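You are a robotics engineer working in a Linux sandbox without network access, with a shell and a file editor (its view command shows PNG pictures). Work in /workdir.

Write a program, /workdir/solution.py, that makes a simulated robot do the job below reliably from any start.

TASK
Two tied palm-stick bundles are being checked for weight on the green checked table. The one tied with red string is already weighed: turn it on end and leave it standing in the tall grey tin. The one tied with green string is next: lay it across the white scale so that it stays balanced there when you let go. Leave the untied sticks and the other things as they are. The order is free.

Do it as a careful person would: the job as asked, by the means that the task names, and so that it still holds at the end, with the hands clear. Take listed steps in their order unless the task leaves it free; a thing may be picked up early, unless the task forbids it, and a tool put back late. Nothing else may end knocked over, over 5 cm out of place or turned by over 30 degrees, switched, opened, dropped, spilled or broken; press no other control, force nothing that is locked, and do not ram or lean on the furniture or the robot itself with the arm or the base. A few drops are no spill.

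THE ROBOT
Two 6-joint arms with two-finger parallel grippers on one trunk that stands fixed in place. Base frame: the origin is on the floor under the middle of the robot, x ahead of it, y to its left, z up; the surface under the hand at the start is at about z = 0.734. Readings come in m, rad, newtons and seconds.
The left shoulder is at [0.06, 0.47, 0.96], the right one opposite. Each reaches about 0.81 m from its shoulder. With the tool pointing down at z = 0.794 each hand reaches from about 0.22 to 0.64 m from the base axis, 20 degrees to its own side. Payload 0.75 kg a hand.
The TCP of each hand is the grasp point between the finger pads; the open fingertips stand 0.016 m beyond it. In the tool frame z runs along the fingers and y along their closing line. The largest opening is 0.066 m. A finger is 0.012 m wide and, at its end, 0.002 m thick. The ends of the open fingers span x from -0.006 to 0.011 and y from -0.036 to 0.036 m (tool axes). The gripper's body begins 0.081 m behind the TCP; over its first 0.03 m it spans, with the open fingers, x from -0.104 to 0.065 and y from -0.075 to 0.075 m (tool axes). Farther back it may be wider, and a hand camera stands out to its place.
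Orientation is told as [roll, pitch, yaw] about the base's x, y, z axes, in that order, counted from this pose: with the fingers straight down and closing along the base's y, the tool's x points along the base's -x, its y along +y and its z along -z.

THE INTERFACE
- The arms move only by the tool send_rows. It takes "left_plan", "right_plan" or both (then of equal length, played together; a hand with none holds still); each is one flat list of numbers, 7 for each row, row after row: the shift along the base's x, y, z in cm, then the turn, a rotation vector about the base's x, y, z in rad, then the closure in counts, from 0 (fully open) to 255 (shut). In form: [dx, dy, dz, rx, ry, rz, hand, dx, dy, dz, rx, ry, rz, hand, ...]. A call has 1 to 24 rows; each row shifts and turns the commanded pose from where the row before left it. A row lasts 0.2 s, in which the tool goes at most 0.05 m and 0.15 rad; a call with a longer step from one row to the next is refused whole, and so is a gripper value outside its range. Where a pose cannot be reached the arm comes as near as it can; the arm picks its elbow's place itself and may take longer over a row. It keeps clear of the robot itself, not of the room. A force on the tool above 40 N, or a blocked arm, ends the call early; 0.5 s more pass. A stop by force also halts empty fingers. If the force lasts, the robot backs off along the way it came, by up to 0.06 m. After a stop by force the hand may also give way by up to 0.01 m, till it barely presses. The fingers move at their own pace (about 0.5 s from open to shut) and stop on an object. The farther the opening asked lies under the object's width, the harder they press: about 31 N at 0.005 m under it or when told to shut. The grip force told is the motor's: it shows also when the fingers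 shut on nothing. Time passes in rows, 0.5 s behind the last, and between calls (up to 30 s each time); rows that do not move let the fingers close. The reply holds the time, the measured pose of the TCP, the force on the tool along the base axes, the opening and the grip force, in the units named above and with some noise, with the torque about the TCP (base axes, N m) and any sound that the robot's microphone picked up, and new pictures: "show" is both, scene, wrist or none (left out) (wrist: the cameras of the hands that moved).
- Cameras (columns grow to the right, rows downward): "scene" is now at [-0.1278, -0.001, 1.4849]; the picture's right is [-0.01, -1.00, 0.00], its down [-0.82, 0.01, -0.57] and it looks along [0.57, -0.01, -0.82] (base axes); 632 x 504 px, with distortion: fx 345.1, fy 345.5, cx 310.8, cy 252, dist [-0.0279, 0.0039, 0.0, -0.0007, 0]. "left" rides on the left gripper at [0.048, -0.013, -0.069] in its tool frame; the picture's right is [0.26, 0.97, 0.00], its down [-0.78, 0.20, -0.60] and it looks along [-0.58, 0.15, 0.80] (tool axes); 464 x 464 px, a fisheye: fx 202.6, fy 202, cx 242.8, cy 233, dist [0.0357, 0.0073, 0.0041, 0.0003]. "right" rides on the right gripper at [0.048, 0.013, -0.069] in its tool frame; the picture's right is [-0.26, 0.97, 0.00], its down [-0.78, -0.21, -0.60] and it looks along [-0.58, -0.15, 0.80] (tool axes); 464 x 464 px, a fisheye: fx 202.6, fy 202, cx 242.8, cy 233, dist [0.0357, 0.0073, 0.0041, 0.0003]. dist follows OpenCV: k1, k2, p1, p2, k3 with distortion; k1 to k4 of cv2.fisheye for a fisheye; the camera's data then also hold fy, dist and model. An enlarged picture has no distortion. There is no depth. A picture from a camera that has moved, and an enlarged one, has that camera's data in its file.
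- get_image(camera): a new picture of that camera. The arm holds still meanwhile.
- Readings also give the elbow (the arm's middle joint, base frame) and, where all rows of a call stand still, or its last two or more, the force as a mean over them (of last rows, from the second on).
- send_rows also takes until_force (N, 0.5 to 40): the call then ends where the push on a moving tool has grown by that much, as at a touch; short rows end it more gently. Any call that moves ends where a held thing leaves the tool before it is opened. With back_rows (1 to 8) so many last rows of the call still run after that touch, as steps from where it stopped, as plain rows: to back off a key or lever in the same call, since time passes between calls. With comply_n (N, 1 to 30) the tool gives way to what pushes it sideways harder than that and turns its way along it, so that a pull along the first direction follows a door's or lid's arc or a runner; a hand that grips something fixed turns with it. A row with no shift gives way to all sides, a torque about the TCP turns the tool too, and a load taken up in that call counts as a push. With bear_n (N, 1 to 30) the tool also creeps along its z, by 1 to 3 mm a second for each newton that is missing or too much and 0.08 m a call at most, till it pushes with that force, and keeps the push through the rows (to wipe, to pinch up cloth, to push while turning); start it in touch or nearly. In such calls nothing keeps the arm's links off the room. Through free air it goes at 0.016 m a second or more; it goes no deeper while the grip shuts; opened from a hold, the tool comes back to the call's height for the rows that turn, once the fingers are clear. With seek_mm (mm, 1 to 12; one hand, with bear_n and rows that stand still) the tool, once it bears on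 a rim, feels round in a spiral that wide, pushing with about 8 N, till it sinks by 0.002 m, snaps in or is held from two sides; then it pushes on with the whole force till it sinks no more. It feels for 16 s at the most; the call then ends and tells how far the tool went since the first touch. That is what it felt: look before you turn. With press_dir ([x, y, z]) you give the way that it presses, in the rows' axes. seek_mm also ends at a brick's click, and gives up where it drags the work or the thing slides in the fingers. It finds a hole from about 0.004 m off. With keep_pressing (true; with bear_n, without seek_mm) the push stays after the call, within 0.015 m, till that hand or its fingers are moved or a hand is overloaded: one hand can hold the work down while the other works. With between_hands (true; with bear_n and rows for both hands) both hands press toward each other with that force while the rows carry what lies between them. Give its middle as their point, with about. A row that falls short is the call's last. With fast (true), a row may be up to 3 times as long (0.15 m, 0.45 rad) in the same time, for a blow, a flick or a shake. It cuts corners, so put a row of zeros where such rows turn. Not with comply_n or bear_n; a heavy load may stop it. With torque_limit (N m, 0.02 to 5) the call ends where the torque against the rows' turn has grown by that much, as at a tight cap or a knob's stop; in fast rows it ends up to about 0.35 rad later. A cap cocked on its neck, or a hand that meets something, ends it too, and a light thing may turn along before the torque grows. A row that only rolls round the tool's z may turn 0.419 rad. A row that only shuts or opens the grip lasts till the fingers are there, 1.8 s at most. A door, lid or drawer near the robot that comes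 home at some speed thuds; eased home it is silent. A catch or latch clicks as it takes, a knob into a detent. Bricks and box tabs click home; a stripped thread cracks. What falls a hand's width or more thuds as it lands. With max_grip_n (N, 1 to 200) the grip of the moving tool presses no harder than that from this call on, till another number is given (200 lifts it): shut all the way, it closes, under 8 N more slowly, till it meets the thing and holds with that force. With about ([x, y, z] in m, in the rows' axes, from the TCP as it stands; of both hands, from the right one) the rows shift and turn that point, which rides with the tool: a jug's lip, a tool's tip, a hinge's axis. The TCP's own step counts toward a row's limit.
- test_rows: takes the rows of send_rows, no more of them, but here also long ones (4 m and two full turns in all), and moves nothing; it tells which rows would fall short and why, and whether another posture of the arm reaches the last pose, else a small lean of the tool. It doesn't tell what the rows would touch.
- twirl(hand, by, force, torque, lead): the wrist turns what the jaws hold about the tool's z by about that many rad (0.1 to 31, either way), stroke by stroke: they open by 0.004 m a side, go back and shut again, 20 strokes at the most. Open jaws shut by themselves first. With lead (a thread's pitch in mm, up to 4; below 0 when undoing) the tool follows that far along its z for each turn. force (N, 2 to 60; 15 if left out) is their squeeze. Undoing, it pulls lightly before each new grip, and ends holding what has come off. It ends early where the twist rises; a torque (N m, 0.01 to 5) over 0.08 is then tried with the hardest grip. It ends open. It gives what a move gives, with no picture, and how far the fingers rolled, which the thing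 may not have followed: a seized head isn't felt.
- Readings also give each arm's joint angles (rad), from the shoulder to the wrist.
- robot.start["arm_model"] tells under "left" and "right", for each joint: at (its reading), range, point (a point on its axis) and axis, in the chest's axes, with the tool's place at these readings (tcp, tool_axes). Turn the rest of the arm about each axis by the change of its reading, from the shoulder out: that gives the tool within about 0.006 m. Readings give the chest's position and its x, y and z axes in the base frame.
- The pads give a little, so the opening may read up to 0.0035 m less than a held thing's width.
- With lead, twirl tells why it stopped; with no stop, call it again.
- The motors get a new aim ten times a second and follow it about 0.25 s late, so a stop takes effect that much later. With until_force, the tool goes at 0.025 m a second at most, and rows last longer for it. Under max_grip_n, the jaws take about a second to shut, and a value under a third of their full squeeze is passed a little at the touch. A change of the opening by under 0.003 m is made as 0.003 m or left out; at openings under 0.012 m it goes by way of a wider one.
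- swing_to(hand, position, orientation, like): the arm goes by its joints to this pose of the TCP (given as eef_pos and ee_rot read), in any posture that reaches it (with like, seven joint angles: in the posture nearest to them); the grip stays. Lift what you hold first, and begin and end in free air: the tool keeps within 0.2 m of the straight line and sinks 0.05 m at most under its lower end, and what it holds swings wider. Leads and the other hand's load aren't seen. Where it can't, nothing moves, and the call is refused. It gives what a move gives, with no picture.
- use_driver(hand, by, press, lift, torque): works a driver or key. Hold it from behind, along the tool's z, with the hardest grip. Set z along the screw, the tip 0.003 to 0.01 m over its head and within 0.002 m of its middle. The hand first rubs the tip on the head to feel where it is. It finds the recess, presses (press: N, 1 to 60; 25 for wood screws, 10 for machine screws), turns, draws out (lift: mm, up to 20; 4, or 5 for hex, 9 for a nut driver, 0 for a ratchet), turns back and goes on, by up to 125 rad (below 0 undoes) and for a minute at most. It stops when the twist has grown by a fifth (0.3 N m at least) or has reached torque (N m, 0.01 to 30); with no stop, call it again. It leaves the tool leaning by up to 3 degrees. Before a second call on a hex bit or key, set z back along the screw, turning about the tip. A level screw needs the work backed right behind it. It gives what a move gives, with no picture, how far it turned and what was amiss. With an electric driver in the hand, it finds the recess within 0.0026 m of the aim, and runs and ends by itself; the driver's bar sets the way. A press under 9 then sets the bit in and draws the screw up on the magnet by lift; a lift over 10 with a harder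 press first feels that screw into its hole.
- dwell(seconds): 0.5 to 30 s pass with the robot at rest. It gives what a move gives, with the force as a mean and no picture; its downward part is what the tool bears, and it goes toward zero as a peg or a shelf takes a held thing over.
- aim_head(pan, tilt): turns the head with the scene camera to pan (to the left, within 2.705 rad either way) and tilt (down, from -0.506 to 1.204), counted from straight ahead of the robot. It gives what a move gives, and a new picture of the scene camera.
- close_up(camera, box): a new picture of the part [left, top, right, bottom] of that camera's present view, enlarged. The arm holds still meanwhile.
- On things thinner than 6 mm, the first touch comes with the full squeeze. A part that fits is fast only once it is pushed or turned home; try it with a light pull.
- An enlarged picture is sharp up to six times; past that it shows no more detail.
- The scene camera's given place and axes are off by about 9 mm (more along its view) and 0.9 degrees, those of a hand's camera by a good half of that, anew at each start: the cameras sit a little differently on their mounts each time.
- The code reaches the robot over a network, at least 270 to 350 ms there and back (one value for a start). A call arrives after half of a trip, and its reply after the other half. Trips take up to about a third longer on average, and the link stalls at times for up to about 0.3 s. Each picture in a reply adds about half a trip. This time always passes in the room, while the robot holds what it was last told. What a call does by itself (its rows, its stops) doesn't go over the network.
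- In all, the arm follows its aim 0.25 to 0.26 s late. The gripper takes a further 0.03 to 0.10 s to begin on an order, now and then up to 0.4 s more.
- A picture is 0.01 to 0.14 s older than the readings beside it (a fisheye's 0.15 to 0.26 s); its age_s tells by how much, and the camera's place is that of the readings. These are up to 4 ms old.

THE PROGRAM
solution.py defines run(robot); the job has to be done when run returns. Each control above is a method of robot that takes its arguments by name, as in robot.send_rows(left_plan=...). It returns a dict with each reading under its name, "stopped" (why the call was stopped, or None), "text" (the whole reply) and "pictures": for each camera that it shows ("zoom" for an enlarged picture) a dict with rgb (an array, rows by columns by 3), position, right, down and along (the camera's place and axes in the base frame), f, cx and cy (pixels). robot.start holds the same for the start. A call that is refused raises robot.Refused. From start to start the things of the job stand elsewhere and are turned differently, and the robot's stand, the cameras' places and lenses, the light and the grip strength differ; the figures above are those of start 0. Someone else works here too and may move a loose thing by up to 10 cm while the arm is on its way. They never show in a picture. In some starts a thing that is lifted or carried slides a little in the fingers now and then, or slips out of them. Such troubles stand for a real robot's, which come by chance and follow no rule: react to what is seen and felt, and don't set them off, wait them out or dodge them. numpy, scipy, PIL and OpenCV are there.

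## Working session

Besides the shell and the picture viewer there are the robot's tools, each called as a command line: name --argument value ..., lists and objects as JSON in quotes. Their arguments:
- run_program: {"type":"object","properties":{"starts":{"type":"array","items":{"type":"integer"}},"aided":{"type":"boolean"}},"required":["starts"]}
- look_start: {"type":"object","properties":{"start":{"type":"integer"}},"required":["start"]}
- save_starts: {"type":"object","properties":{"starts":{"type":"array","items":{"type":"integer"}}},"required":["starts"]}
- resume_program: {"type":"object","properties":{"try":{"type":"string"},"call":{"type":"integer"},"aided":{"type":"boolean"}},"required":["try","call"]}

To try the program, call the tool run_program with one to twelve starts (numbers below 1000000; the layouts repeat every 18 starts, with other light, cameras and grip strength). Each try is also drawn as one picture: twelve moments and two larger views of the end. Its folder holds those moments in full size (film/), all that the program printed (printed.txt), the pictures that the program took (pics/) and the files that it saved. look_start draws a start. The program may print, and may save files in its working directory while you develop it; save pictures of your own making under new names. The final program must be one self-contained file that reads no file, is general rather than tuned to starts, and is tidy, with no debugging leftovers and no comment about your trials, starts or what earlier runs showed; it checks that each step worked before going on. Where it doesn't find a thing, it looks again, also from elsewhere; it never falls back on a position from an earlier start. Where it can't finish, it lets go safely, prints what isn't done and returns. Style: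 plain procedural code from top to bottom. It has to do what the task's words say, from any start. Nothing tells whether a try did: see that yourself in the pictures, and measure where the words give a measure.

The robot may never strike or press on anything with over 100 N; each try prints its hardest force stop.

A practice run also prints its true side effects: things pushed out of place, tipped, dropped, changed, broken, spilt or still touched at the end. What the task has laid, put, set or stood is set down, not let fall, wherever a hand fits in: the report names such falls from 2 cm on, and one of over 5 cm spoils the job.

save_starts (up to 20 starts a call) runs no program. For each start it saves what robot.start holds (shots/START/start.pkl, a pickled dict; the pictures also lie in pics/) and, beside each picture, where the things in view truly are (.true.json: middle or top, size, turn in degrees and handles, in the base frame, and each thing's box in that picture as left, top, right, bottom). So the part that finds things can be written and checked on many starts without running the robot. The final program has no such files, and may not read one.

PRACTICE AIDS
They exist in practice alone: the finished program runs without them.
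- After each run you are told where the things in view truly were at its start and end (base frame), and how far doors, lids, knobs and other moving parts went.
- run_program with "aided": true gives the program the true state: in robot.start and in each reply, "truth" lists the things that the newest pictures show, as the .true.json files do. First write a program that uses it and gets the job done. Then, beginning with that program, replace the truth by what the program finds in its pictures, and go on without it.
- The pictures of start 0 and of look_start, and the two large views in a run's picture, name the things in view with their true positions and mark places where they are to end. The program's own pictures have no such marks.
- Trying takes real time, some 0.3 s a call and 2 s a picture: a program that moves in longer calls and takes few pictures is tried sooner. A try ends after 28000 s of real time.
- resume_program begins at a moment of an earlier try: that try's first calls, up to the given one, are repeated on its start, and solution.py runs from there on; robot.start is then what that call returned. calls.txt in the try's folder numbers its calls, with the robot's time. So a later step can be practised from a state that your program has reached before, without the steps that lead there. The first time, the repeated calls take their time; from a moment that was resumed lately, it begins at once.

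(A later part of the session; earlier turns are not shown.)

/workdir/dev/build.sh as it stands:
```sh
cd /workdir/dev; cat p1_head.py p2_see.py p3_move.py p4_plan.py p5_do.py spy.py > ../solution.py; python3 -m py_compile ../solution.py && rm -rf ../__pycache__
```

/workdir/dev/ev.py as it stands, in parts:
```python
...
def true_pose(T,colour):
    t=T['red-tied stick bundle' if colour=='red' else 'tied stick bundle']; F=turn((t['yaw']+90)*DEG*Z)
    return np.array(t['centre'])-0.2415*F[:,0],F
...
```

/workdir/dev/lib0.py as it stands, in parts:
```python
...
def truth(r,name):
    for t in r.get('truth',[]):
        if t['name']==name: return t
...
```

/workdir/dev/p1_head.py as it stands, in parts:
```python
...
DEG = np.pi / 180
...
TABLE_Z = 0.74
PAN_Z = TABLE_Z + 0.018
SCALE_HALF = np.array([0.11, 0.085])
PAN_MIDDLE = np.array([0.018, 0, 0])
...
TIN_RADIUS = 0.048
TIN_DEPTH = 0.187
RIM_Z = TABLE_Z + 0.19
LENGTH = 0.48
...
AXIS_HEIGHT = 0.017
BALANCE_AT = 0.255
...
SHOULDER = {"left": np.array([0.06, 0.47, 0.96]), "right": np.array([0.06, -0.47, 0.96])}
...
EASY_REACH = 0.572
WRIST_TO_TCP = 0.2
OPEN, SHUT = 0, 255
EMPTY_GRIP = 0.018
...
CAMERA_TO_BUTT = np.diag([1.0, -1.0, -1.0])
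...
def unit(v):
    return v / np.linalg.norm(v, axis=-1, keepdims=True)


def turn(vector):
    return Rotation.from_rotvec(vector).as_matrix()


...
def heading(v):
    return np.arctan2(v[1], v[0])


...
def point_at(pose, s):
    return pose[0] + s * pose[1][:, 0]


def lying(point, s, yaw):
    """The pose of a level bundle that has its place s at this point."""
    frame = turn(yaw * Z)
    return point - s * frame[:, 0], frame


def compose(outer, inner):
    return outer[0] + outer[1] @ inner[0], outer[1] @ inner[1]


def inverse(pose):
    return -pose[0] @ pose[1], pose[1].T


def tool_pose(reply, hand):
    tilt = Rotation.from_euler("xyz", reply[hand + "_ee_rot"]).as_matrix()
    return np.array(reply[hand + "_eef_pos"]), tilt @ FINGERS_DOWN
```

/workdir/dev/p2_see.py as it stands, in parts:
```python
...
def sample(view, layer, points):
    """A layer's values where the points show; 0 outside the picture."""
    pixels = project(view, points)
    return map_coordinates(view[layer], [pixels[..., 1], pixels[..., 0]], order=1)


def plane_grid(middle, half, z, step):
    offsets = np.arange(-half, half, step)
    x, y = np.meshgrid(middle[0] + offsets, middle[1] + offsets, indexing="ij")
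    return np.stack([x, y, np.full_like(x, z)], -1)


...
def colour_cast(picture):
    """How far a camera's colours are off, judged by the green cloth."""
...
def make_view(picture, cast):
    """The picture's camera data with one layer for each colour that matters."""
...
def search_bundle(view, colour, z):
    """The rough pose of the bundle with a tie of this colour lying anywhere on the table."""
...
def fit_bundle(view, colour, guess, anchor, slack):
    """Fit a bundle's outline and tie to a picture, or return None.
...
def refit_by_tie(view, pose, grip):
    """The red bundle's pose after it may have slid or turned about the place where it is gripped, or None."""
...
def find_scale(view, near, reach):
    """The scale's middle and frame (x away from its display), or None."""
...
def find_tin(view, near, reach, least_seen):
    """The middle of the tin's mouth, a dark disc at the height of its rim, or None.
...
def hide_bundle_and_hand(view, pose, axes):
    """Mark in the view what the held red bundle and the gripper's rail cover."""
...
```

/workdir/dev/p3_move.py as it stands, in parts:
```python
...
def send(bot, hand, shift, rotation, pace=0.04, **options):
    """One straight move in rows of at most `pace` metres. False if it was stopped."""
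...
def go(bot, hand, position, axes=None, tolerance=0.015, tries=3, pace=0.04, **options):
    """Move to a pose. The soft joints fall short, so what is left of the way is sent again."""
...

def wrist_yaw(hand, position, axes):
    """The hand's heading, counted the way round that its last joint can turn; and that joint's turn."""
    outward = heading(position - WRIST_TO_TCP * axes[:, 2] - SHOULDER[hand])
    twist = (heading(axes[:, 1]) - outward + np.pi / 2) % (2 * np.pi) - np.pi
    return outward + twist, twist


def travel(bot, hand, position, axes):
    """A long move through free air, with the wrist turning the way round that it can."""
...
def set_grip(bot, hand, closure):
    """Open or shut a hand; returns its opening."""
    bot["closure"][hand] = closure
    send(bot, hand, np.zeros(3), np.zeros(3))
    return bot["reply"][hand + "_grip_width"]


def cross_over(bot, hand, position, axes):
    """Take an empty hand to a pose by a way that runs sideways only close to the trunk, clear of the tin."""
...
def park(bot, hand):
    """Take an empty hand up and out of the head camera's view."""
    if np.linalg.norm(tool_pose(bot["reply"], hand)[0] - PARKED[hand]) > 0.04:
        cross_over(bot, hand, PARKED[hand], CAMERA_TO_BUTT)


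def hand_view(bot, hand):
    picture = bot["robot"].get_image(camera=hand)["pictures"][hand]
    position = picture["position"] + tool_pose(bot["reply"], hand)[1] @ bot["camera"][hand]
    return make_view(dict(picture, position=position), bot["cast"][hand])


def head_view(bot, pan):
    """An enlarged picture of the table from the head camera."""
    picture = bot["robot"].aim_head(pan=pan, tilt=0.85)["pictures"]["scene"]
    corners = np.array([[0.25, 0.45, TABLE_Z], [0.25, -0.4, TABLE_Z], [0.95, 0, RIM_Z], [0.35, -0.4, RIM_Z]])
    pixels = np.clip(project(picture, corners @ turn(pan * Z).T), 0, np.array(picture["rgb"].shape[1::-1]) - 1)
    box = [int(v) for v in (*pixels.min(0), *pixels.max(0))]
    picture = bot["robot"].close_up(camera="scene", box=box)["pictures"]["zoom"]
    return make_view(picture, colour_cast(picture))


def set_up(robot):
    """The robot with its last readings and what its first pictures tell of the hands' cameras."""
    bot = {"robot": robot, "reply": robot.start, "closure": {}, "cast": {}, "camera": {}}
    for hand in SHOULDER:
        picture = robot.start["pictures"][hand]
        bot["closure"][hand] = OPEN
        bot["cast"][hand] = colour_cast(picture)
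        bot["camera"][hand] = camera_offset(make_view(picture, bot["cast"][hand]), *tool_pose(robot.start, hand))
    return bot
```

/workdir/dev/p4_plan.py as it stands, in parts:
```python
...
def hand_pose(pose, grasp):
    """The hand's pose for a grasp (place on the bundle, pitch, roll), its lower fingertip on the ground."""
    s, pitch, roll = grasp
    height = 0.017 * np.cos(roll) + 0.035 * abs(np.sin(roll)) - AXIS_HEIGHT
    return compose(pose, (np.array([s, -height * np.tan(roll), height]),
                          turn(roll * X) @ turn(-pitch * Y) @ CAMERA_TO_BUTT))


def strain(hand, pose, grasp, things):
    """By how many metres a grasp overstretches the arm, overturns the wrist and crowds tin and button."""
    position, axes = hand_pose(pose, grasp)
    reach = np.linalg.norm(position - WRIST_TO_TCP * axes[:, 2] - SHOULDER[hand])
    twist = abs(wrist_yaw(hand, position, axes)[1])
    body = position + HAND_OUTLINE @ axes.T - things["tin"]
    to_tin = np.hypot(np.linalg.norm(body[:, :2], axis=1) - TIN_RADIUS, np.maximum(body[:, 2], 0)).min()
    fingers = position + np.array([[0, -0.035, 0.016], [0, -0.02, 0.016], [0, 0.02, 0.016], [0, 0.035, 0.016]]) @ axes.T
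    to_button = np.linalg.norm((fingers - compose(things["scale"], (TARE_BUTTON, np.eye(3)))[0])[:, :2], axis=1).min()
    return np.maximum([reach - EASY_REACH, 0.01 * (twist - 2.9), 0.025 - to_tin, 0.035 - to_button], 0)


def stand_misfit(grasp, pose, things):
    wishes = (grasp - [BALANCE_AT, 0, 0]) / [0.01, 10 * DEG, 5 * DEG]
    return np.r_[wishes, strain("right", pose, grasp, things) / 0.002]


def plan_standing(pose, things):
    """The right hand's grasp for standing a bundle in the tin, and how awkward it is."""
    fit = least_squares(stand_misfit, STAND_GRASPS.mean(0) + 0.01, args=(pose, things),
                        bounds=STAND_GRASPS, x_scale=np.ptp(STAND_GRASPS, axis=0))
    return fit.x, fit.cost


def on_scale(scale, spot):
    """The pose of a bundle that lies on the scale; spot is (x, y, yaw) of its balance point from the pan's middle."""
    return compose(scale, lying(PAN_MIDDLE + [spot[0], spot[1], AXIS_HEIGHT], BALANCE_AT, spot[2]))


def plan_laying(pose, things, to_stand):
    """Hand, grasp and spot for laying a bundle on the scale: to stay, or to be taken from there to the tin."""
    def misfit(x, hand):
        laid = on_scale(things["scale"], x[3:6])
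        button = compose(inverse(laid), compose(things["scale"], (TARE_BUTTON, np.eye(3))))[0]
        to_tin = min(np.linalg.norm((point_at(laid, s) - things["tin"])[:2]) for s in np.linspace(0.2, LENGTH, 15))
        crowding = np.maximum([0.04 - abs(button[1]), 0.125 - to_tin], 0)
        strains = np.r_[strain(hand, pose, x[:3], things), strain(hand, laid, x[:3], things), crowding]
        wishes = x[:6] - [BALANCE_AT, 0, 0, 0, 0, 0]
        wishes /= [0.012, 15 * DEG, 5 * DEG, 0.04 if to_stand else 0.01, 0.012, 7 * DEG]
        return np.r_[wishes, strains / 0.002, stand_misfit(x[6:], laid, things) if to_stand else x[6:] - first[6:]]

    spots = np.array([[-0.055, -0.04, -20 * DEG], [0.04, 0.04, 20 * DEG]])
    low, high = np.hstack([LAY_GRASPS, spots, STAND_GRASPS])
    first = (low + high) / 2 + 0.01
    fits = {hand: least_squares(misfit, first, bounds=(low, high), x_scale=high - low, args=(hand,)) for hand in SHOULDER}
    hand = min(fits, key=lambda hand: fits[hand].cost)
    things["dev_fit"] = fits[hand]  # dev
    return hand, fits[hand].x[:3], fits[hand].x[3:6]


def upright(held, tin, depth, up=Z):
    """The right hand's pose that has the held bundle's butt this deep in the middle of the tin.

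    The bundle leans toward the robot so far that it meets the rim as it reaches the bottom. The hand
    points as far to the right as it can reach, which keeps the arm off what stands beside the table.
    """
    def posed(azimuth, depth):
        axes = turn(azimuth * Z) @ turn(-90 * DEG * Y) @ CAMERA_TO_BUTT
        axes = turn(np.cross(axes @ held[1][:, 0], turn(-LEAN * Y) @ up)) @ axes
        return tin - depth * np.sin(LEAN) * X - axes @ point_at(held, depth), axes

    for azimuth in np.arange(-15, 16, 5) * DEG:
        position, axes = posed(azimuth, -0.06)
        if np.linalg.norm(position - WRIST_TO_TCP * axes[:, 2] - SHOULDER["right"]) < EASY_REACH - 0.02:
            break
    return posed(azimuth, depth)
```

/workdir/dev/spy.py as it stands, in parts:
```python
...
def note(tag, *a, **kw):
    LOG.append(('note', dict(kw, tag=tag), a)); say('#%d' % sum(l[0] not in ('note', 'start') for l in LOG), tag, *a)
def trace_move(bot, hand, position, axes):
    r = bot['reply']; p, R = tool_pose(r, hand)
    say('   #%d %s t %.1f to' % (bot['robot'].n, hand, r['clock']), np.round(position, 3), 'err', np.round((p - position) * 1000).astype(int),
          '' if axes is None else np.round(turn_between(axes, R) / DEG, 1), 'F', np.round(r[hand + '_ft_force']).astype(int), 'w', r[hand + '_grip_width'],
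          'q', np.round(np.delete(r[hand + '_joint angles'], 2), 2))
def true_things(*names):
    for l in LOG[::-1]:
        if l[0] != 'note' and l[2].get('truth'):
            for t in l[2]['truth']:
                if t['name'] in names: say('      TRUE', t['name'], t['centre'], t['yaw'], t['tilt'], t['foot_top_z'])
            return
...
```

View /tmp/a.png

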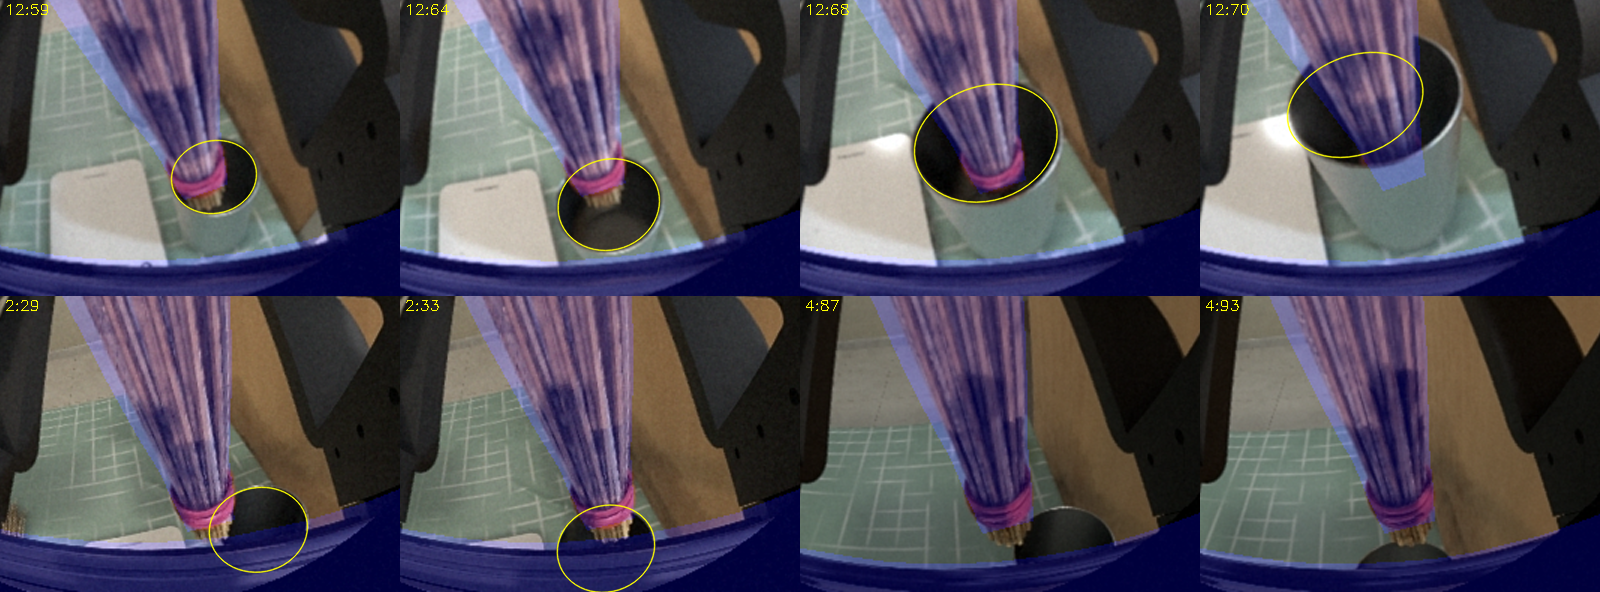

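```bash
cd /workdir/dev; cp p5_do.py old_p5_009.txt; python3 - <<'EOF'
s=open('p3_move.py').read()
s=s.replace('''    picture = bot["robot"].close_up(camera="scene", box=box)["pictures"]["zoom"]
    return make_view(picture, colour_cast(picture))''','''    picture = bot["robot"].close_up(camera="scene", box=box)["pictures"]["zoom"]
    return make_view(dict(picture, position=picture["position"] + bot["shift"]), colour_cast(picture))''')
s=s.replace('''    """The robot with its last readings and what its first pictures tell of the hands' cameras."""
    bot = {"robot": robot, "reply": robot.start, "closure": {}, "cast": {}, "camera": {}}''','''    """The robot with its last readings and what is known of its cameras.

    "shift" brings what the head sees in line with what the hands find; each grasp adjusts it.
    """
    bot = {"robot": robot, "reply": robot.start, "closure": {}, "cast": {}, "camera": {}, "shift": np.zeros(3)}''')
s=s.replace('''def wrist_yaw(''','''def wrist_reach(hand, position, axes):
    return np.linalg.norm(position - WRIST_TO_TCP * axes[:, 2] - SHOULDER[hand])


def wrist_yaw(''')
open('p3_move.py','w').write(s)

s=open('p4_plan.py').read()
s=s.replace('''    reach = np.linalg.norm(position - WRIST_TO_TCP * axes[:, 2] - SHOULDER[hand])
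    twist = abs(wrist_yaw(hand, position, axes)[1])''','''    reach, twist = wrist_reach(hand, position, axes), abs(wrist_yaw(hand, position, axes)[1])''')
s=s.replace('/ [0.01, 10 * DEG, 5 * DEG]','/ [0.01, 7 * DEG, 5 * DEG]')
s=s.replace('''        wishes = x[:6] - [BALANCE_AT, 0, 0, 0, 0, 0]
        wishes /= [0.012, 15 * DEG, 5 * DEG, 0.04 if to_stand else 0.01, 0.012, 7 * DEG]''','''        wishes = x[:6] - [BALANCE_AT, 0, 0, -0.04 if to_stand else 0, 0, 0]
        wishes /= [0.012, 15 * DEG, 5 * DEG, 0.01, 0.012, 7 * DEG]''')
s=s.replace('[[-0.055, -0.04, -20 * DEG]','[[-0.05, -0.04, -20 * DEG]')
s=s.replace('''        position, axes = posed(azimuth, -0.06)
        if np.linalg.norm(position - WRIST_TO_TCP * axes[:, 2] - SHOULDER["right"]) < EASY_REACH - 0.02:''','''        if wrist_reach("right", *posed(azimuth, -0.06)) < EASY_REACH - 0.02:''')
open('p4_plan.py','w').write(s)
EOF
cat > p5_do.py <<'EOF'


# ---------------------------------------------------------------- finding the things

def over_scale(pose, scale, first, last, margin):
    """Whether some of a lying bundle between these two places is over the scale."""
    points = pose[0] + np.linspace(first, last, 20)[:, None] * pose[1][:, 0]
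    return (np.abs((points - scale[0]) @ scale[1])[:, :2] < SCALE_HALF + margin).all(1).any()


def stands_in(view, tin):
    """Whether sticks show in the tin's dark mouth."""
    mouth = plane_grid(tin, TIN_RADIUS, tin[2], 0.003)
    mouth = mouth[np.linalg.norm(mouth - tin, axis=-1) < 0.9 * TIN_RADIUS]
    view["dev_stands"] = np.mean(sample(view, "wood", mouth) * sample(view, "lit", mouth))  # dev
    return np.mean(sample(view, "wood", mouth) * sample(view, "lit", mouth)) > 0.1


def survey(bot):
    """Find scale, tin and bundles with the head camera; what is missing is sought from elsewhere."""
    things = {"scale": None, "tin": None, "red": None, "green": None, "standing": False}
    for camera, aim in (("head", 0.0), ("head", -0.25), ("head", 0.25), ("right", -0.15), ("left", 0.15)):
        for hand in SHOULDER:
            park(bot, hand)
        if camera == "head":
            view = head_view(bot, aim)
        else:
            travel(bot, camera, np.array([0.26, aim, 1.1]), turn(-55 * DEG * Y) @ CAMERA_TO_BUTT)
            view = hand_view(bot, camera)
        if things["scale"] is None:
            things["scale"] = find_scale(view, np.array([0.55, 0, PAN_Z]), 0.3)
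        if things["tin"] is None:
            things["tin"] = find_tin(view, np.array([0.6, -0.2, RIM_Z]), 0.35, 0.55)
        for colour in ("red", "green"):
            pose = None if things[colour] else search_bundle(view, colour, TABLE_Z + AXIS_HEIGHT)
            if pose and things["scale"] and over_scale(pose, things["scale"], 0.19, 0.33, 0):
                pose = search_bundle(view, colour, PAN_Z + AXIS_HEIGHT)
            things[colour] = things[colour] or pose
        if things["tin"] is not None and not things["red"]:
            things["standing"] = things["standing"] or stands_in(view, things["tin"])
        note("survey", camera, *(k[0] + str(v if not isinstance(v, tuple) else (v[0].round(3), round(heading(v[1][:, 0]) / DEG))) for k, v in things.items()), np.array([view.get(k, 0) for k in ("dev_scale", "dev_tin", "dev_stands")]).round(2), tin=things["tin"], scale=things["scale"], pose=things["red"] or things["green"])  # dev
        if things["scale"] and things["tin"] is not None and things["green"] and (things["red"] or things["standing"]):
            break
    return things


def sight_lying(bot, hand, colour, pose, s):
    """A lying bundle's pose as the hand's camera sees it, or None if it isn't where it was."""
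    view = hand_view(bot, hand)
    seen = fit_bundle(view, colour, pose, s, [0.03, 0.03, 0.003, 0.03, 0.08])
    note("sight", seen and (point_at(seen, s).round(3), round(heading(seen[1][:, 0]) / DEG, 1)), pose=seen)  # dev
    return seen and lying(np.r_[point_at(seen, s)[:2], pose[0][2]], s, heading(seen[1][:, 0]))


def sight_held(bot, held):
    """A picture from the right hand, and the red bundle's pose in that hand now.

    The pose is None once the bundle is lost, or has turned too far to go into the tin.
    """
    view, tool = hand_view(bot, "right"), tool_pose(bot["reply"], "right")
    pose = refit_by_tie(view, compose(tool, held), inverse(held)[0][0])
    held = pose and compose(inverse(tool), pose)
    note("held", round(view["dev_tie"], 2), pose and "s %.3f pitch %.1f yaw %.1f" % (inverse(held)[0][0], *(np.arcsin(held[1][:0:-1, 0]) / DEG)), pose=pose)  # dev
    true_things("red-tied stick bundle", "tall stick tin")  # dev
    return view, held if held and holds(bot, "right") and abs(held[1][2, 0]) < np.sin(23 * DEG) else None


def sight_tin(bot, view, held, tin, reach, least_seen):
    """The middle of the tin's mouth as it shows past the bundle in the right hand, or None."""
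    tool = tool_pose(bot["reply"], "right")
    hide_bundle_and_hand(view, compose(tool, held), tool[1])
    seen = find_tin(view, tin, reach, least_seen)
    note("tin", seen, round(view["dev_tin"], 2), tin=seen)  # dev
    return None if seen is None else np.r_[seen[:2], RIM_Z]


# ---------------------------------------------------------------- handling

def holds(bot, hand):
    return bot["reply"][hand + "_grip_width"] > EMPTY_GRIP


def above(target, frame, height):
    """A place over a hand pose: back along the fingers, and toward the shoulder so that no joint turns back."""
    position, axes = target
    lean = (frame[:, 1] @ axes[:, 2]) / axes[2, 2]
    return position + height * (Z - 0.4 * X) + min(height, 0.045) * lean * frame[:, 1]


def touch_down(bot, hand, position, gap):
    """Come down to a gap over a place, then feel for the ground; returns how high over the place it was met."""
    go(bot, hand, position + gap * Z, tolerance=0.006, tries=2, pace=0.01)
    rows = {hand + "_plan": [0, 0, 0, 0, 0, 0, bot["closure"][hand]] * 12}
    for _ in range(3):
        before = tool_pose(bot["reply"], hand)[0][2]
        bot["reply"] = bot["robot"].send_rows(**rows, bear_n=2, press_dir=[0, 0, -1])
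        trace_move(bot, hand, position, None)  # dev
        after = tool_pose(bot["reply"], hand)[0][2]
        if before - after < 0.003 or (before - after < 0.025 and after < position[2] + 0.004):
            break
    return after - position[2]


def let_go(bot, hand, frame):
    """Open the hand and lift it off a lying bundle."""
    set_grip(bot, hand, OPEN)
    here = tool_pose(bot["reply"], hand)
    if here[0][2] < RIM_Z:
        go(bot, hand, above(here, frame, 0.045), pace=0.015)
        go(bot, hand, above(here, frame, RIM_Z + 0.05 - min(here[0][2], RIM_Z - 0.03)), tolerance=0.04)


def approach(bot, hand, colour, pose, grasp):
    """Come down over a lying bundle, looking on the way. Returns its pose, or None if the grasp needs a new plan."""
    s, shift = grasp[0], bot["shift"]
    expected, target = point_at(pose, s), hand_pose(pose, grasp)
    farthest = max(wrist_reach(hand, *target), EASY_REACH) + 0.01
    for height, leeway in ((0.21, 0.025), (0.11, 0), (0.045, 0)):
        if leeway:
            cross_over(bot, hand, above(target, pose[1], height), target[1])
        else:
            go(bot, hand, above(target, pose[1], height), target[1], tolerance=0.008)
        pose = sight_lying(bot, hand, colour, pose, s)
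        if not pose:
            return None
        drift, target = point_at(pose, s) - expected, hand_pose(pose, grasp)
        if np.linalg.norm(drift) < 0.05:
            bot["shift"] = np.clip(shift + drift, -0.045, 0.045)
        note("drift", drift.round(3), round(wrist_reach(hand, *target), 3))  # dev
        if np.linalg.norm(drift) > 0.025 + leeway or wrist_reach(hand, *target) > farthest + leeway:
            return None
    return pose


def pick(bot, hand, colour, pose, grasp):
    """Take hold of a lying bundle. Returns its pose in the hand, or None with the hand open and clear."""
    frame, pose = pose[1], approach(bot, hand, colour, pose, grasp)
    if pose:
        position, across = hand_pose(pose, grasp)[0], pose[1][:, 1]
        for _ in range(5):
            here, axes = tool_pose(bot["reply"], hand)
            off = (above((position, axes), pose[1], here[2] - position[2]) - here) @ across
            if abs(off) < 0.003:
                break
            send(bot, hand, off * across, np.zeros(3))
        height = touch_down(bot, hand, position, 0.012)
        if height < 0.014 and set_grip(bot, hand, SHUT) > EMPTY_GRIP:
            held = compose(inverse(tool_pose(bot["reply"], hand)), (pose[0] + height * Z, pose[1]))
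            note("gripped", bot["reply"][hand + "_grip_width"], inverse(held)[0])  # dev
            true_things("red-tied stick bundle" if colour == "red" else "tied stick bundle")  # dev
            return held[0] - point_at(held, grasp[0])[1] * Y, held[1]
    let_go(bot, hand, frame)
    return None


def put_down(bot, hand, target, frame):
    """Bring the hand down to a pose in which its bundle lies on something, and let go."""
    if holds(bot, hand):
        go(bot, hand, above(target, frame, 0.035), target[1], tolerance=0.006, pace=0.02)
        touch_down(bot, hand, target[0], 0.012)
    let_go(bot, hand, frame)


def lay_on_scale(bot, colour, things, hand, grasp, spot):
    """Take a lying bundle and lay it across the scale. False if it wasn't taken."""
    note("lay", colour, hand, grasp, spot)  # dev
    shift, pose = bot["shift"], things[colour]
    if not pick(bot, hand, colour, pose, grasp):
        return False
    scale = things["scale"][0] + bot["shift"] - shift, things["scale"][1]
    laid, taken = on_scale(scale, spot), tool_pose(bot["reply"], hand)
    height = 0.06 if laid[1][:, 0] @ pose[1][:, 0] > 0.8 else 0.23
    go(bot, hand, np.r_[taken[0][:2], laid[0][2] + 0.06], pace=0.02)
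    if height > 0.06:
        go(bot, hand, above(taken, pose[1], height))
    if pose[0][2] < PAN_Z + AXIS_HEIGHT / 2:
        laid = on_scale(find_scale(head_view(bot, 0.0), scale[0], 0.13) or scale, spot)
        note("laid", laid[0], on_scale(scale, spot)[0], pose=laid)  # dev
    target = hand_pose(laid, grasp)
    if holds(bot, hand):
        travel(bot, hand, above(target, laid[1], height), target[1])
    put_down(bot, hand, target, laid[1])
    return True


def hover_over_tin(bot, held, tin):
    """Turn the red bundle on end beside the tin, find the tin, and bring the butt close over its mouth.

    Returns the bundle's pose in the hand and the tin's place, or None.
    """
    for aside in ([-0.06, 0.075, 0], [-0.13, 0.06, 0], [-0.06, 0.075, 0], [-0.06, 0, 0]):
        travel(bot, "right", *upright(held, tin + aside, -0.07))
        view, held = sight_held(bot, held)
        if not held:
            break
        seen = sight_tin(bot, view, held, tin, 0.14, 0.55)
        if seen is None:
            continue
        tin = seen
        for depth in (-0.06, -0.03):
            go(bot, "right", *upright(held, tin - 0.01 * X, depth), tolerance=0.008, pace=0.025)
        view, held = sight_held(bot, held)
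        if not held:
            break
        seen = sight_tin(bot, view, held, tin, 0.03, 0.25)
        if seen is not None:
            return held, seen
        go(bot, "right", *upright(held, tin, -0.07))
    return None


def lower_into_tin(bot, held, tin):
    """Lower the red bundle into the tin, keeping to its middle. True once it stands on the bottom."""
    up, first = Z, None
    for depth in (0.04, 0.12, 0.15):
        go(bot, "right", *upright(held, tin, depth, up), tolerance=0.012, tries=2, pace=0.02)
        seen = sight_tin(bot, hand_view(bot, "right"), held, tin, 0.03, 0.55)
        true_things("red-tied stick bundle", "tall stick tin")  # dev
        if not holds(bot, "right") or (seen is None and first is None):
            return False
        if seen is not None:
            tin, height = seen, tool_pose(bot["reply"], "right")[0][2]
            first = first or (tin, height)
            # The tin seems to drift as the hand sinks, by as much as the hand is truly tilted.
            up = unit(Z + np.clip((tin - first[0]) / max(first[1] - height, 0.07), -0.1, 0.1))
            note("up", (up[:2] / DEG).round(1))  # dev
    return touch_down(bot, "right", upright(held, tin, TIN_DEPTH, up)[0], 0.02) < 0.04


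def stand_in_tin(bot, things, grasp):
    """Take the red bundle, turn it on end and stand it in the tin; failing that, lay it back."""
    note("stand", grasp)  # dev
    frame, held = things["red"][1], pick(bot, "right", "red", things["red"], grasp)
    if not held:
        return
    taken = tool_pose(bot["reply"], "right")
    lifted = above(taken, frame, 0.2)
    go(bot, "right", taken[0] + 0.1 * Z - 0.02 * X, pace=0.02)
    _, held = sight_held(bot, held)
    if held:
        go(bot, "right", lifted, tolerance=0.04)
        over_tin = hover_over_tin(bot, held, things["tin"])
        if (over_tin and lower_into_tin(bot, *over_tin)) or not holds(bot, "right"):
            set_grip(bot, "right", OPEN)
            here, axes = tool_pose(bot["reply"], "right")
            go(bot, "right", here - 0.11 * axes[:, 2] * [1, 1, 0], pace=0.015)
            return
        here, _ = tool_pose(bot["reply"], "right")
        go(bot, "right", np.r_[here[:2], RIM_Z + grasp[0] + 0.06], pace=0.02)
        travel(bot, "right", lifted, taken[1])
    put_down(bot, "right", taken, frame)


def lies_across(things, margin):
    """Whether the green bundle lies across the scale with its balance point this near the pan's middle."""
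    point, frame = compose(inverse(things["scale"]), (point_at(things["green"], BALANCE_AT), things["green"][1]))
    note("balance", point - PAN_MIDDLE)  # dev
    return all(np.abs(point - PAN_MIDDLE)[:2] < margin) and abs(frame[0, 0]) > 0.9


def run(robot):
    bot = set_up(robot)
    things = survey(bot)

    # Where the red bundle lies awkwardly for the right hand, it is first laid nearer on the scale.
    patience = 1.5
    for _ in range(10):
        if not things["red"] or not things["scale"] or things["tin"] is None:
            break
        grasp, awkward = plan_standing(things["red"], things)
        hand, first_grasp, spot = plan_laying(things["red"], things, to_stand=True)
        if awkward < plan_standing(on_scale(things["scale"], spot), things)[1] + patience:
            stand_in_tin(bot, things, grasp)
        elif lay_on_scale(bot, "red", things, hand, first_grasp, spot):
            patience += 4
        things = survey(bot)

    margin = 0.03
    for _ in range(9):
        if not things["green"] or not things["scale"] or things["tin"] is None or lies_across(things, margin):
            break
        if things["red"] and over_scale(things["red"], things["scale"], 0, LENGTH, 0.02):
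            break
        if lay_on_scale(bot, "green", things, *plan_laying(things["green"], things, to_stand=False)):
            margin = min(margin + 0.004, 0.05)
        things = survey(bot)

    for hand in SHOULDER:
        park(bot, hand)
    if not things["standing"]:
        print("Not done: the red-tied bundle is not seen standing in the tin.")
    if not (things["green"] and things["scale"] and lies_across(things, 0.06)):
        print("Not done: the green-tied bundle is not seen balanced on the scale.")
EOF
cat > t13.py <<'EOF'
from ev import *
f=lambda g:'%.3f %3.0f %3.0f'%(g[0],g[1]/DEG,g[2]/DEG)
for s in range(18):
    T=cam.truth(s); y0=T['bundle scale pan']['top'][1]; tin=np.array(T['tall stick tin']['centre']); tin[2]=RIM_Z
    th=dict(scale=(np.array([0.52,y0,PAN_Z]),np.eye(3)),tin=tin)
    red=true_pose(T,'red')
    g,c=plan_standing(red,th); out=f'{s:2d} {y0:5.2f} c {c:4.1f}'
    h,g,sp=plan_laying(red,th,True); laid=on_scale(th['scale'],sp); g2,c2=plan_standing(laid,th)
    out+=f' | {h[0]} {f(g)} d {wrist_reach(h,*hand_pose(red,g)):.3f} {wrist_reach(h,*hand_pose(laid,g)):.3f} spot {sp[0]:.3f} {sp[1]:.3f} {sp[2]/DEG:.0f} | {f(g2)} d {wrist_reach("right",*hand_pose(laid,g2)):.3f} c {c2:.1f} |'
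    held=compose(inverse(hand_pose(laid,g2)),laid)
    for a,d in (([-0.06,0.075,0],-0.07),([0,0,0],-0.06),([0,0,0],0.187)):
        p,ax=upright(held,tin+a,d); out+=' %.3f %3.0f'%(wrist_reach('right',p,ax),heading(ax[:,2])/DEG)
    print(out,(p-0.2*ax[:,2]).round(2))
EOF
python3 t13.py
```

```text
 0 -0.05 c 17.0 | r 0.238  28   9 d 0.573 0.504 spot -0.044 -0.006 1 | 0.251   7   3 d 0.572 c 0.8 | 0.421 -16 0.383 -16 0.311 -16 [ 0.24 -0.22  0.94]
 1 -0.10 c  4.9 | r 0.250  24   2 d 0.572 0.506 spot -0.040 -0.000 0 | 0.255   0   0 d 0.572 c 0.0 | 0.457 -15 0.440 -15 0.362 -15 [ 0.34 -0.24  0.97]
 2 -0.10 c  4.9 | r 0.250  24   2 d 0.572 0.506 spot -0.040 -0.000 0 | 0.255   0   0 d 0.572 c 0.0 | 0.440 -15 0.406 -15 0.320 -15 [ 0.25 -0.22  0.97]
 3 -0.10 c  4.9 | r 0.250  24   2 d 0.572 0.506 spot -0.040 -0.000 0 | 0.255   0   0 d 0.572 c 0.0 | 0.411 -15 0.388 -15 0.297 -15 [ 0.28 -0.27  0.97]
 4  0.05 c 722.3 | l 0.238  28  -9 d 0.573 0.517 spot -0.050 -0.015 0 | 0.234  16  15 d 0.573 c 9.5 | 0.553  -5 0.550 -11 0.523 -11 [ 0.44 -0.12  0.89]
 5 -0.05 c 43.8 | r 0.238  28   9 d 0.573 0.504 spot -0.044 -0.006 1 | 0.251   7   3 d 0.572 c 0.8 | 0.485 -16 0.455 -16 0.395 -16 [ 0.32 -0.17  0.94]
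 6 -0.05 c 17.0 | r 0.238  28   9 d 0.573 0.504 spot -0.044 -0.006 1 | 0.251   7   3 d 0.572 c 0.8 | 0.556 -10 0.544  -5 0.496  -5 [ 0.49 -0.22  0.94]
 7 -0.05 c 17.0 | r 0.238  28   9 d 0.573 0.504 spot -0.044 -0.006 1 | 0.251   7   3 d 0.572 c 0.8 | 0.431 -16 0.392 -16 0.321 -16 [ 0.24 -0.2   0.94]
 8 -0.05 c 17.0 | r 0.238  28   9 d 0.573 0.504 spot -0.044 -0.006 1 | 0.251   7   3 d 0.572 c 0.8 | 0.496 -16 0.473 -16 0.417 -16 [ 0.36 -0.18  0.94]
 9 -0.10 c  4.9 | r 0.250  24   2 d 0.572 0.506 spot -0.040 -0.000 0 | 0.255   0   0 d 0.572 c 0.0 | 0.432 -15 0.403 -15 0.317 -15 [ 0.27 -0.24  0.97]
10 -0.10 c  5.1 | r 0.250  24   2 d 0.572 0.506 spot -0.040 -0.000 0 | 0.255   0   0 d 0.572 c 0.0 | 0.465 -15 0.440 -15 0.362 -15 [ 0.31 -0.21  0.97]
11 -0.05 c 17.0 | r 0.238  28   9 d 0.573 0.504 spot -0.044 -0.006 1 | 0.251   7   3 d 0.572 c 0.8 | 0.555 -16 0.547 -16 0.499 -16 [ 0.47 -0.18  0.94]
12 -0.05 c 40.4 | r 0.238  28   9 d 0.573 0.504 spot -0.044 -0.006 1 | 0.251   7   3 d 0.572 c 0.8 | 0.466 -16 0.425 -16 0.361 -16 [ 0.25 -0.16  0.94]
13 -0.05 c 17.0 | r 0.238  28   9 d 0.573 0.504 spot -0.044 -0.006 1 | 0.251   7   3 d 0.572 c 0.8 | 0.464 -16 0.438 -16 0.376 -16 [ 0.32 -0.2   0.94]
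14 -0.05 c 27.7 | r 0.238  28   9 d 0.573 0.504 spot -0.044 -0.006 1 | 0.251   7   3 d 0.572 c 0.8 | 0.474 -16 0.440 -16 0.378 -16 [ 0.29 -0.17  0.94]
15 -0.10 c  4.9 | r 0.250  24   2 d 0.572 0.506 spot -0.040 -0.000 0 | 0.255   0   0 d 0.572 c 0.0 | 0.451 -15 0.441 -15 0.363 -15 [ 0.36 -0.26  0.97]
16 -0.05 c 17.0 | r 0.238  28   9 d 0.573 0.504 spot -0.044 -0.006 1 | 0.251   7   3 d 0.572 c 0.8 | 0.531 -16 0.525 -16 0.474 -16 [ 0.45 -0.2   0.94]
17 -0.05 c 20.3 | r 0.238  28   9 d 0.573 0.504 spot -0.044 -0.006 1 | 0.251   7   3 d 0.572 c 0.8 | 0.473 -16 0.442 -16 0.381 -16 [ 0.31 -0.18  0.94]
```

```bash
cd /workdir/dev; python3 - <<'EOF'
s=open('p5_do.py').read()
s=s.replace('''    if here[0][2] < RIM_Z:
        go(bot, hand, above(here, frame, 0.045), pace=0.015)
        go(bot, hand, above(here, frame, RIM_Z + 0.05 - min(here[0][2], RIM_Z - 0.03)), tolerance=0.04)
''','''    go(bot, hand, above(here, frame, 0.045), pace=0.015)
    go(bot, hand, above(here, frame, max(RIM_Z + 0.05 - here[0][2], 0.045)), tolerance=0.04)
''')
open('p5_do.py','w').write(s)
EOF
sh build.sh
```

```text
(no output)
```

run_program --starts '[12,2,4,6,7,10]' --aided true

```text
start 12: the program ran to its end; ended at 180 s after 115 calls; force stops 0; side effects: none; picture: runs/010_start12/film.png
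truly, at the start (base frame, m): red-tied stick bundle middle [0.574, -0.05, 0.775], turned -90.0 degrees; tall stick tin middle [0.479, -0.217, 0.835], turned -29.0 degrees; tied stick bundle middle [0.526, 0.175, 0.759], turned -81.0 degrees; bundle scale pan top [0.538, -0.05, 0.758], turned -90.0 degrees; raffia tail middle [0.322, 0.099, 0.749]; bundle scale tare button middle [0.434, -0.105, 0.759], slid to -0.0 (shut 0.0, open 0.002); raffia tail middle [0.328, 0.168, 0.743]; raffia tail middle [0.418, 0.113, 0.748]
truly, at the end (base frame, m): red-tied stick bundle middle [0.441, -0.204, 0.986], turned -107.0 degrees; tall stick tin middle [0.479, -0.218, 0.835], turned -29.0 degrees; tied stick bundle middle [0.505, -0.011, 0.775], turned -100.0 degrees; bundle scale pan top [0.538, -0.05, 0.758], turned -90.0 degrees; palm stick middle [0.479, 0.394, 0.753], turned -77.0 degrees; palm stick middle [0.477, 0.358, 0.752], turned -81.0 degrees; palm stick middle [0.481, 0.366, 0.754], turned -80.0 degrees; palm stick middle [0.479, 0.399, 0.75], turned -95.0 degrees; palm stick middle [0.483, 0.378, 0.754], turned -77.0 degrees; palm stick middle [0.468, 0.412, 0.745], turned -76.0 degrees; palm stick middle [0.471, 0.415, 0.749], turned -72.0 degrees; palm stick middle [0.474, 0.377, 0.747], turned -78.0 degrees; palm stick middle [0.476, 0.363, 0.751], turned -82.0 degrees; palm stick middle [0.488, 0.374, 0.751], turned -81.0 degrees; palm stick middle [0.474, 0.345, 0.747], turned -81.0 degrees; palm stick middle [0.48, 0.364, 0.745], turned -80.0 degrees
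truly, parts that move: bundle scale tare button slides from 0 (shut) to 2 (open) mm: -0 at the start, -0 to -0 on the way, -0 at the end

start 2: the program ran to its end; ended at 214 s after 139 calls; force stops 0; side effects: none; picture: runs/010_start2/film.png
truly, at the start (base frame, m): red-tied stick bundle middle [0.574, -0.1, 0.775], turned -90.0 degrees; tall stick tin middle [0.485, -0.268, 0.835], turned -29.0 degrees; tied stick bundle middle [0.526, 0.125, 0.759], turned -81.0 degrees; bundle scale pan top [0.538, -0.1, 0.758], turned -90.0 degrees; raffia tail middle [0.322, 0.049, 0.749]; raffia tail middle [0.328, 0.118, 0.743]; bundle scale tare button middle [0.434, -0.155, 0.759], slid to -0.0 (shut 0.0, open 0.002); raffia tail middle [0.418, 0.063, 0.748]; bundle scale middle [0.52, -0.1, 0.749], turned -90.0 degrees
truly, at the end (base frame, m): red-tied stick bundle middle [0.448, -0.276, 0.985], turned -103.0 degrees; tall stick tin middle [0.485, -0.268, 0.835], turned -29.0 degrees; tied stick bundle middle [0.535, -0.085, 0.775], turned -86.0 degrees; bundle scale pan top [0.538, -0.1, 0.758], turned -90.0 degrees; palm stick middle [0.479, 0.344, 0.753], turned -77.0 degrees; palm stick middle [0.479, 0.349, 0.75], turned -95.0 degrees; palm stick middle [0.471, 0.365, 0.749], turned -72.0 degrees; palm stick middle [0.468, 0.362, 0.745], turned -76.0 degrees; palm stick middle [0.481, 0.316, 0.754], turned -80.0 degrees; palm stick middle [0.477, 0.308, 0.752], turned -81.0 degrees; palm stick middle [0.483, 0.328, 0.754], turned -77.0 degrees; palm stick middle [0.474, 0.327, 0.747], turned -78.0 degrees; palm stick middle [0.484, 0.35, 0.748], turned -75.0 degrees; palm stick middle [0.476, 0.313, 0.751], turned -82.0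 degrees; palm stick middle [0.488, 0.324, 0.75], turned -81.0 degrees; palm stick middle [0.487, 0.378, 0.746], turned -72.0 degrees
truly, parts that move: bundle scale tare button slides from 0 (shut) to 2 (open) mm: -0 at the start, -0 to -0 on the way, -0 at the end

start 4: the program ran to its end; ended at 189 s after 117 calls; force stops 1, the hardest at 40 N; side effects: stick tin tipped; bundle on the floor; stick tin was pushed out of place; picture: runs/010_start4/film.png
truly, at the start (base frame, m): red-tied stick bundle middle [0.574, 0.05, 0.775], turned -90.0 degrees; tall stick tin middle [0.664, -0.153, 0.835], turned -66.0 degrees; tied stick bundle middle [0.526, 0.275, 0.759], turned -81.0 degrees; bundle scale pan top [0.538, 0.05, 0.758], turned -90.0 degrees; raffia tail middle [0.322, 0.199, 0.749]; raffia tail middle [0.328, 0.268, 0.743]; bundle scale tare button middle [0.434, -0.005, 0.759], slid to -0.0 (shut 0.0, open 0.002); raffia tail middle [0.418, 0.213, 0.748]
truly, at the end (base frame, m): red-tied stick bundle middle [0.856, -0.223, 0.03], turned -91.0 degrees; tall stick tin middle [0.796, -0.24, 0.784], turned 94.0 degrees; tied stick bundle middle [0.526, 0.275, 0.759], turned -81.0 degrees; bundle scale pan top [0.538, 0.05, 0.758], turned -90.0 degrees; raffia tail middle [0.328, 0.268, 0.743]; palm stick middle [0.477, 0.458, 0.752], turned -81.0 degrees; palm stick middle [0.481, 0.466, 0.754], turned -80.0 degrees; raffia tail middle [0.322, 0.199, 0.749]; palm stick middle [0.473, 0.445, 0.747], turned -81.0 degrees; palm stick middle [0.479, 0.494, 0.753], turned -77.0 degrees; palm stick middle [0.476, 0.463, 0.751], turned -82.0 degrees; palm stick middle [0.483, 0.478, 0.754], turned -77.0 degrees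; palm stick middle [0.482, 0.456, 0.745], turned -82.0 degrees; palm stick middle [0.474, 0.477, 0.747], turned -78.0 degrees; palm stick middle [0.48, 0.464, 0.745], turned -80.0 degrees; palm stick middle [0.478, 0.499, 0.75], turned -94.0 degrees
truly, parts that move: bundle scale tare button slides from 0 (shut) to 2 (open) mm: -0 at the start, -0 to -0 on the way, -0 at the end
Not done: the red-tied bundle is not seen standing in the tin.
Not done: the green-tied bundle is not seen balanced on the scale.

start 6: the program ran to its end; ended at 225 s after 144 calls; force stops 0; side effects: none; picture: runs/010_start6/film.png
truly, at the start (base frame, m): red-tied stick bundle middle [0.574, -0.05, 0.775], turned -90.0 degrees; tall stick tin middle [0.722, -0.24, 0.835], turned -6.0 degrees; tied stick bundle middle [0.571, 0.138, 0.759], turned -88.0 degrees; bundle scale pan top [0.538, -0.05, 0.758], turned -90.0 degrees; raffia tail middle [0.359, 0.089, 0.749]; raffia tail middle [0.375, 0.157, 0.743]; bundle scale tare button middle [0.434, -0.105, 0.759], slid to -0.0 (shut 0.0, open 0.002); raffia tail middle [0.456, 0.091, 0.748]
truly, at the end (base frame, m): red-tied stick bundle middle [0.682, -0.245, 0.985], turned -93.0 degrees; tall stick tin middle [0.722, -0.24, 0.835], turned -6.0 degrees; tied stick bundle middle [0.511, -0.014, 0.775], turned -100.0 degrees; bundle scale pan top [0.538, -0.049, 0.758], turned -90.0 degrees; palm stick middle [0.479, 0.394, 0.753], turned -77.0 degrees; palm stick middle [0.477, 0.358, 0.752], turned -81.0 degrees; palm stick middle [0.481, 0.366, 0.754], turned -80.0 degrees; palm stick middle [0.479, 0.399, 0.75], turned -95.0 degrees; palm stick middle [0.483, 0.378, 0.754], turned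 -77.0 degrees; palm stick middle [0.474, 0.377, 0.747], turned -78.0 degrees; palm stick middle [0.468, 0.412, 0.745], turned -76.0 degrees; palm stick middle [0.476, 0.363, 0.751], turned -82.0 degrees; palm stick middle [0.471, 0.415, 0.749], turned -72.0 degrees; palm stick middle [0.488, 0.374, 0.751], turned -81.0 degrees; palm stick middle [0.474, 0.345, 0.747], turned -81.0 degrees; palm stick middle [0.48, 0.364, 0.745], turned -80.0 degrees
truly, parts that move: bundle scale tare button slides from 0 (shut) to 2 (open) mm: -0 at the start, -0 to -0 on the way, -0 at the end

start 7: the program ran to its end; ended at 156 s after 95 calls; force stops 0; side effects: none; picture: runs/010_start7/film.png
truly, at the start (base frame, m): red-tied stick bundle middle [0.574, -0.05, 0.775], turned -90.0 degrees; tall stick tin middle [0.467, -0.257, 0.835], turned -72.0 degrees; tied stick bundle middle [0.526, 0.175, 0.759], turned -81.0 degrees; bundle scale pan top [0.538, -0.05, 0.758], turned -90.0 degrees; raffia tail middle [0.322, 0.099, 0.749]; raffia tail middle [0.328, 0.168, 0.743]; raffia tail middle [0.418, 0.113, 0.748]; bundle scale tare button middle [0.434, -0.105, 0.759], slid to -0.0 (shut 0.0, open 0.002)
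truly, at the end (base frame, m): red-tied stick bundle middle [0.427, -0.255, 0.985], turned -97.0 degrees; tall stick tin middle [0.467, -0.257, 0.835], turned -72.0 degrees; tied stick bundle middle [0.513, -0.012, 0.775], turned -106.0 degrees; bundle scale pan top [0.538, -0.049, 0.758], turned -90.0 degrees; palm stick middle [0.479, 0.394, 0.753], turned -77.0 degrees; palm stick middle [0.477, 0.358, 0.752], turned -81.0 degrees; palm stick middle [0.481, 0.366, 0.754], turned -80.0 degrees; palm stick middle [0.478, 0.399, 0.75], turned -95.0 degrees; palm stick middle [0.483, 0.378, 0.754], turned -77.0 degrees; palm stick middle [0.468, 0.412, 0.745], turned -76.0 degrees; palm stick middle [0.471, 0.415, 0.749], turned -72.0 degrees; palm stick middle [0.474, 0.377, 0.747], turned -78.0 degrees; palm stick middle [0.476, 0.363, 0.751], turned -82.0 degrees; palm stick middle [0.488, 0.374, 0.751], turned -81.0 degrees; palm stick middle [0.473, 0.345, 0.747], turned -81.0 degrees; palm stick middle [0.48, 0.364, 0.745], turned -80.0 degrees
truly, parts that move: bundle scale tare button slides from 0 (shut) to 2 (open) mm: -0 at the start, -0 to -0 on the way, -0 at the end

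start 10: the program ran to its end; ended at 278 s after 168 calls; force stops 0; side effects: none; picture: runs/010_start10/film.png
truly, at the start (base frame, m): red-tied stick bundle middle [0.574, -0.1, 0.775], turned -90.0 degrees; tall stick tin middle [0.545, -0.264, 0.835], turned -5.0 degrees; tied stick bundle middle [0.526, 0.125, 0.759], turned -81.0 degrees; bundle scale pan top [0.538, -0.1, 0.758], turned -90.0 degrees; raffia tail middle [0.322, 0.049, 0.749]; raffia tail middle [0.328, 0.118, 0.743]; bundle scale tare button middle [0.434, -0.155, 0.759], slid to -0.0 (shut 0.0, open 0.002); raffia tail middle [0.418, 0.063, 0.748]; bundle scale middle [0.52, -0.1, 0.749], turned -90.0 degrees
truly, at the end (base frame, m): red-tied stick bundle middle [0.506, -0.256, 0.985], turned -102.0 degrees; tall stick tin middle [0.545, -0.264, 0.835], turned -5.0 degrees; tied stick bundle middle [0.525, -0.093, 0.775], turned -95.0 degrees; bundle scale pan top [0.538, -0.1, 0.758], turned -90.0 degrees; palm stick middle [0.479, 0.344, 0.753], turned -77.0 degrees; palm stick middle [0.478, 0.349, 0.75], turned -95.0 degrees; palm stick middle [0.471, 0.365, 0.749], turned -72.0 degrees; palm stick middle [0.468, 0.362, 0.745], turned -76.0 degrees; palm stick middle [0.481, 0.316, 0.754], turned -80.0 degrees; palm stick middle [0.477, 0.308, 0.752], turned -81.0 degrees; palm stick middle [0.483, 0.328, 0.754], turned -77.0 degrees; palm stick middle [0.474, 0.327, 0.747], turned -78.0 degrees; palm stick middle [0.484, 0.35, 0.748], turned -75.0 degrees; palm stick middle [0.476, 0.313, 0.751], turned -82.0 degrees; palm stick middle [0.488, 0.324, 0.75], turned -81.0 degrees; palm stick middle [0.487, 0.378, 0.746], turned -72.0 degrees
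truly, parts that move: bundle scale tare button slides from 0 (shut) to 2 (open) mm: -0 at the start, -0 to -0 on the way, -0 at the end
```

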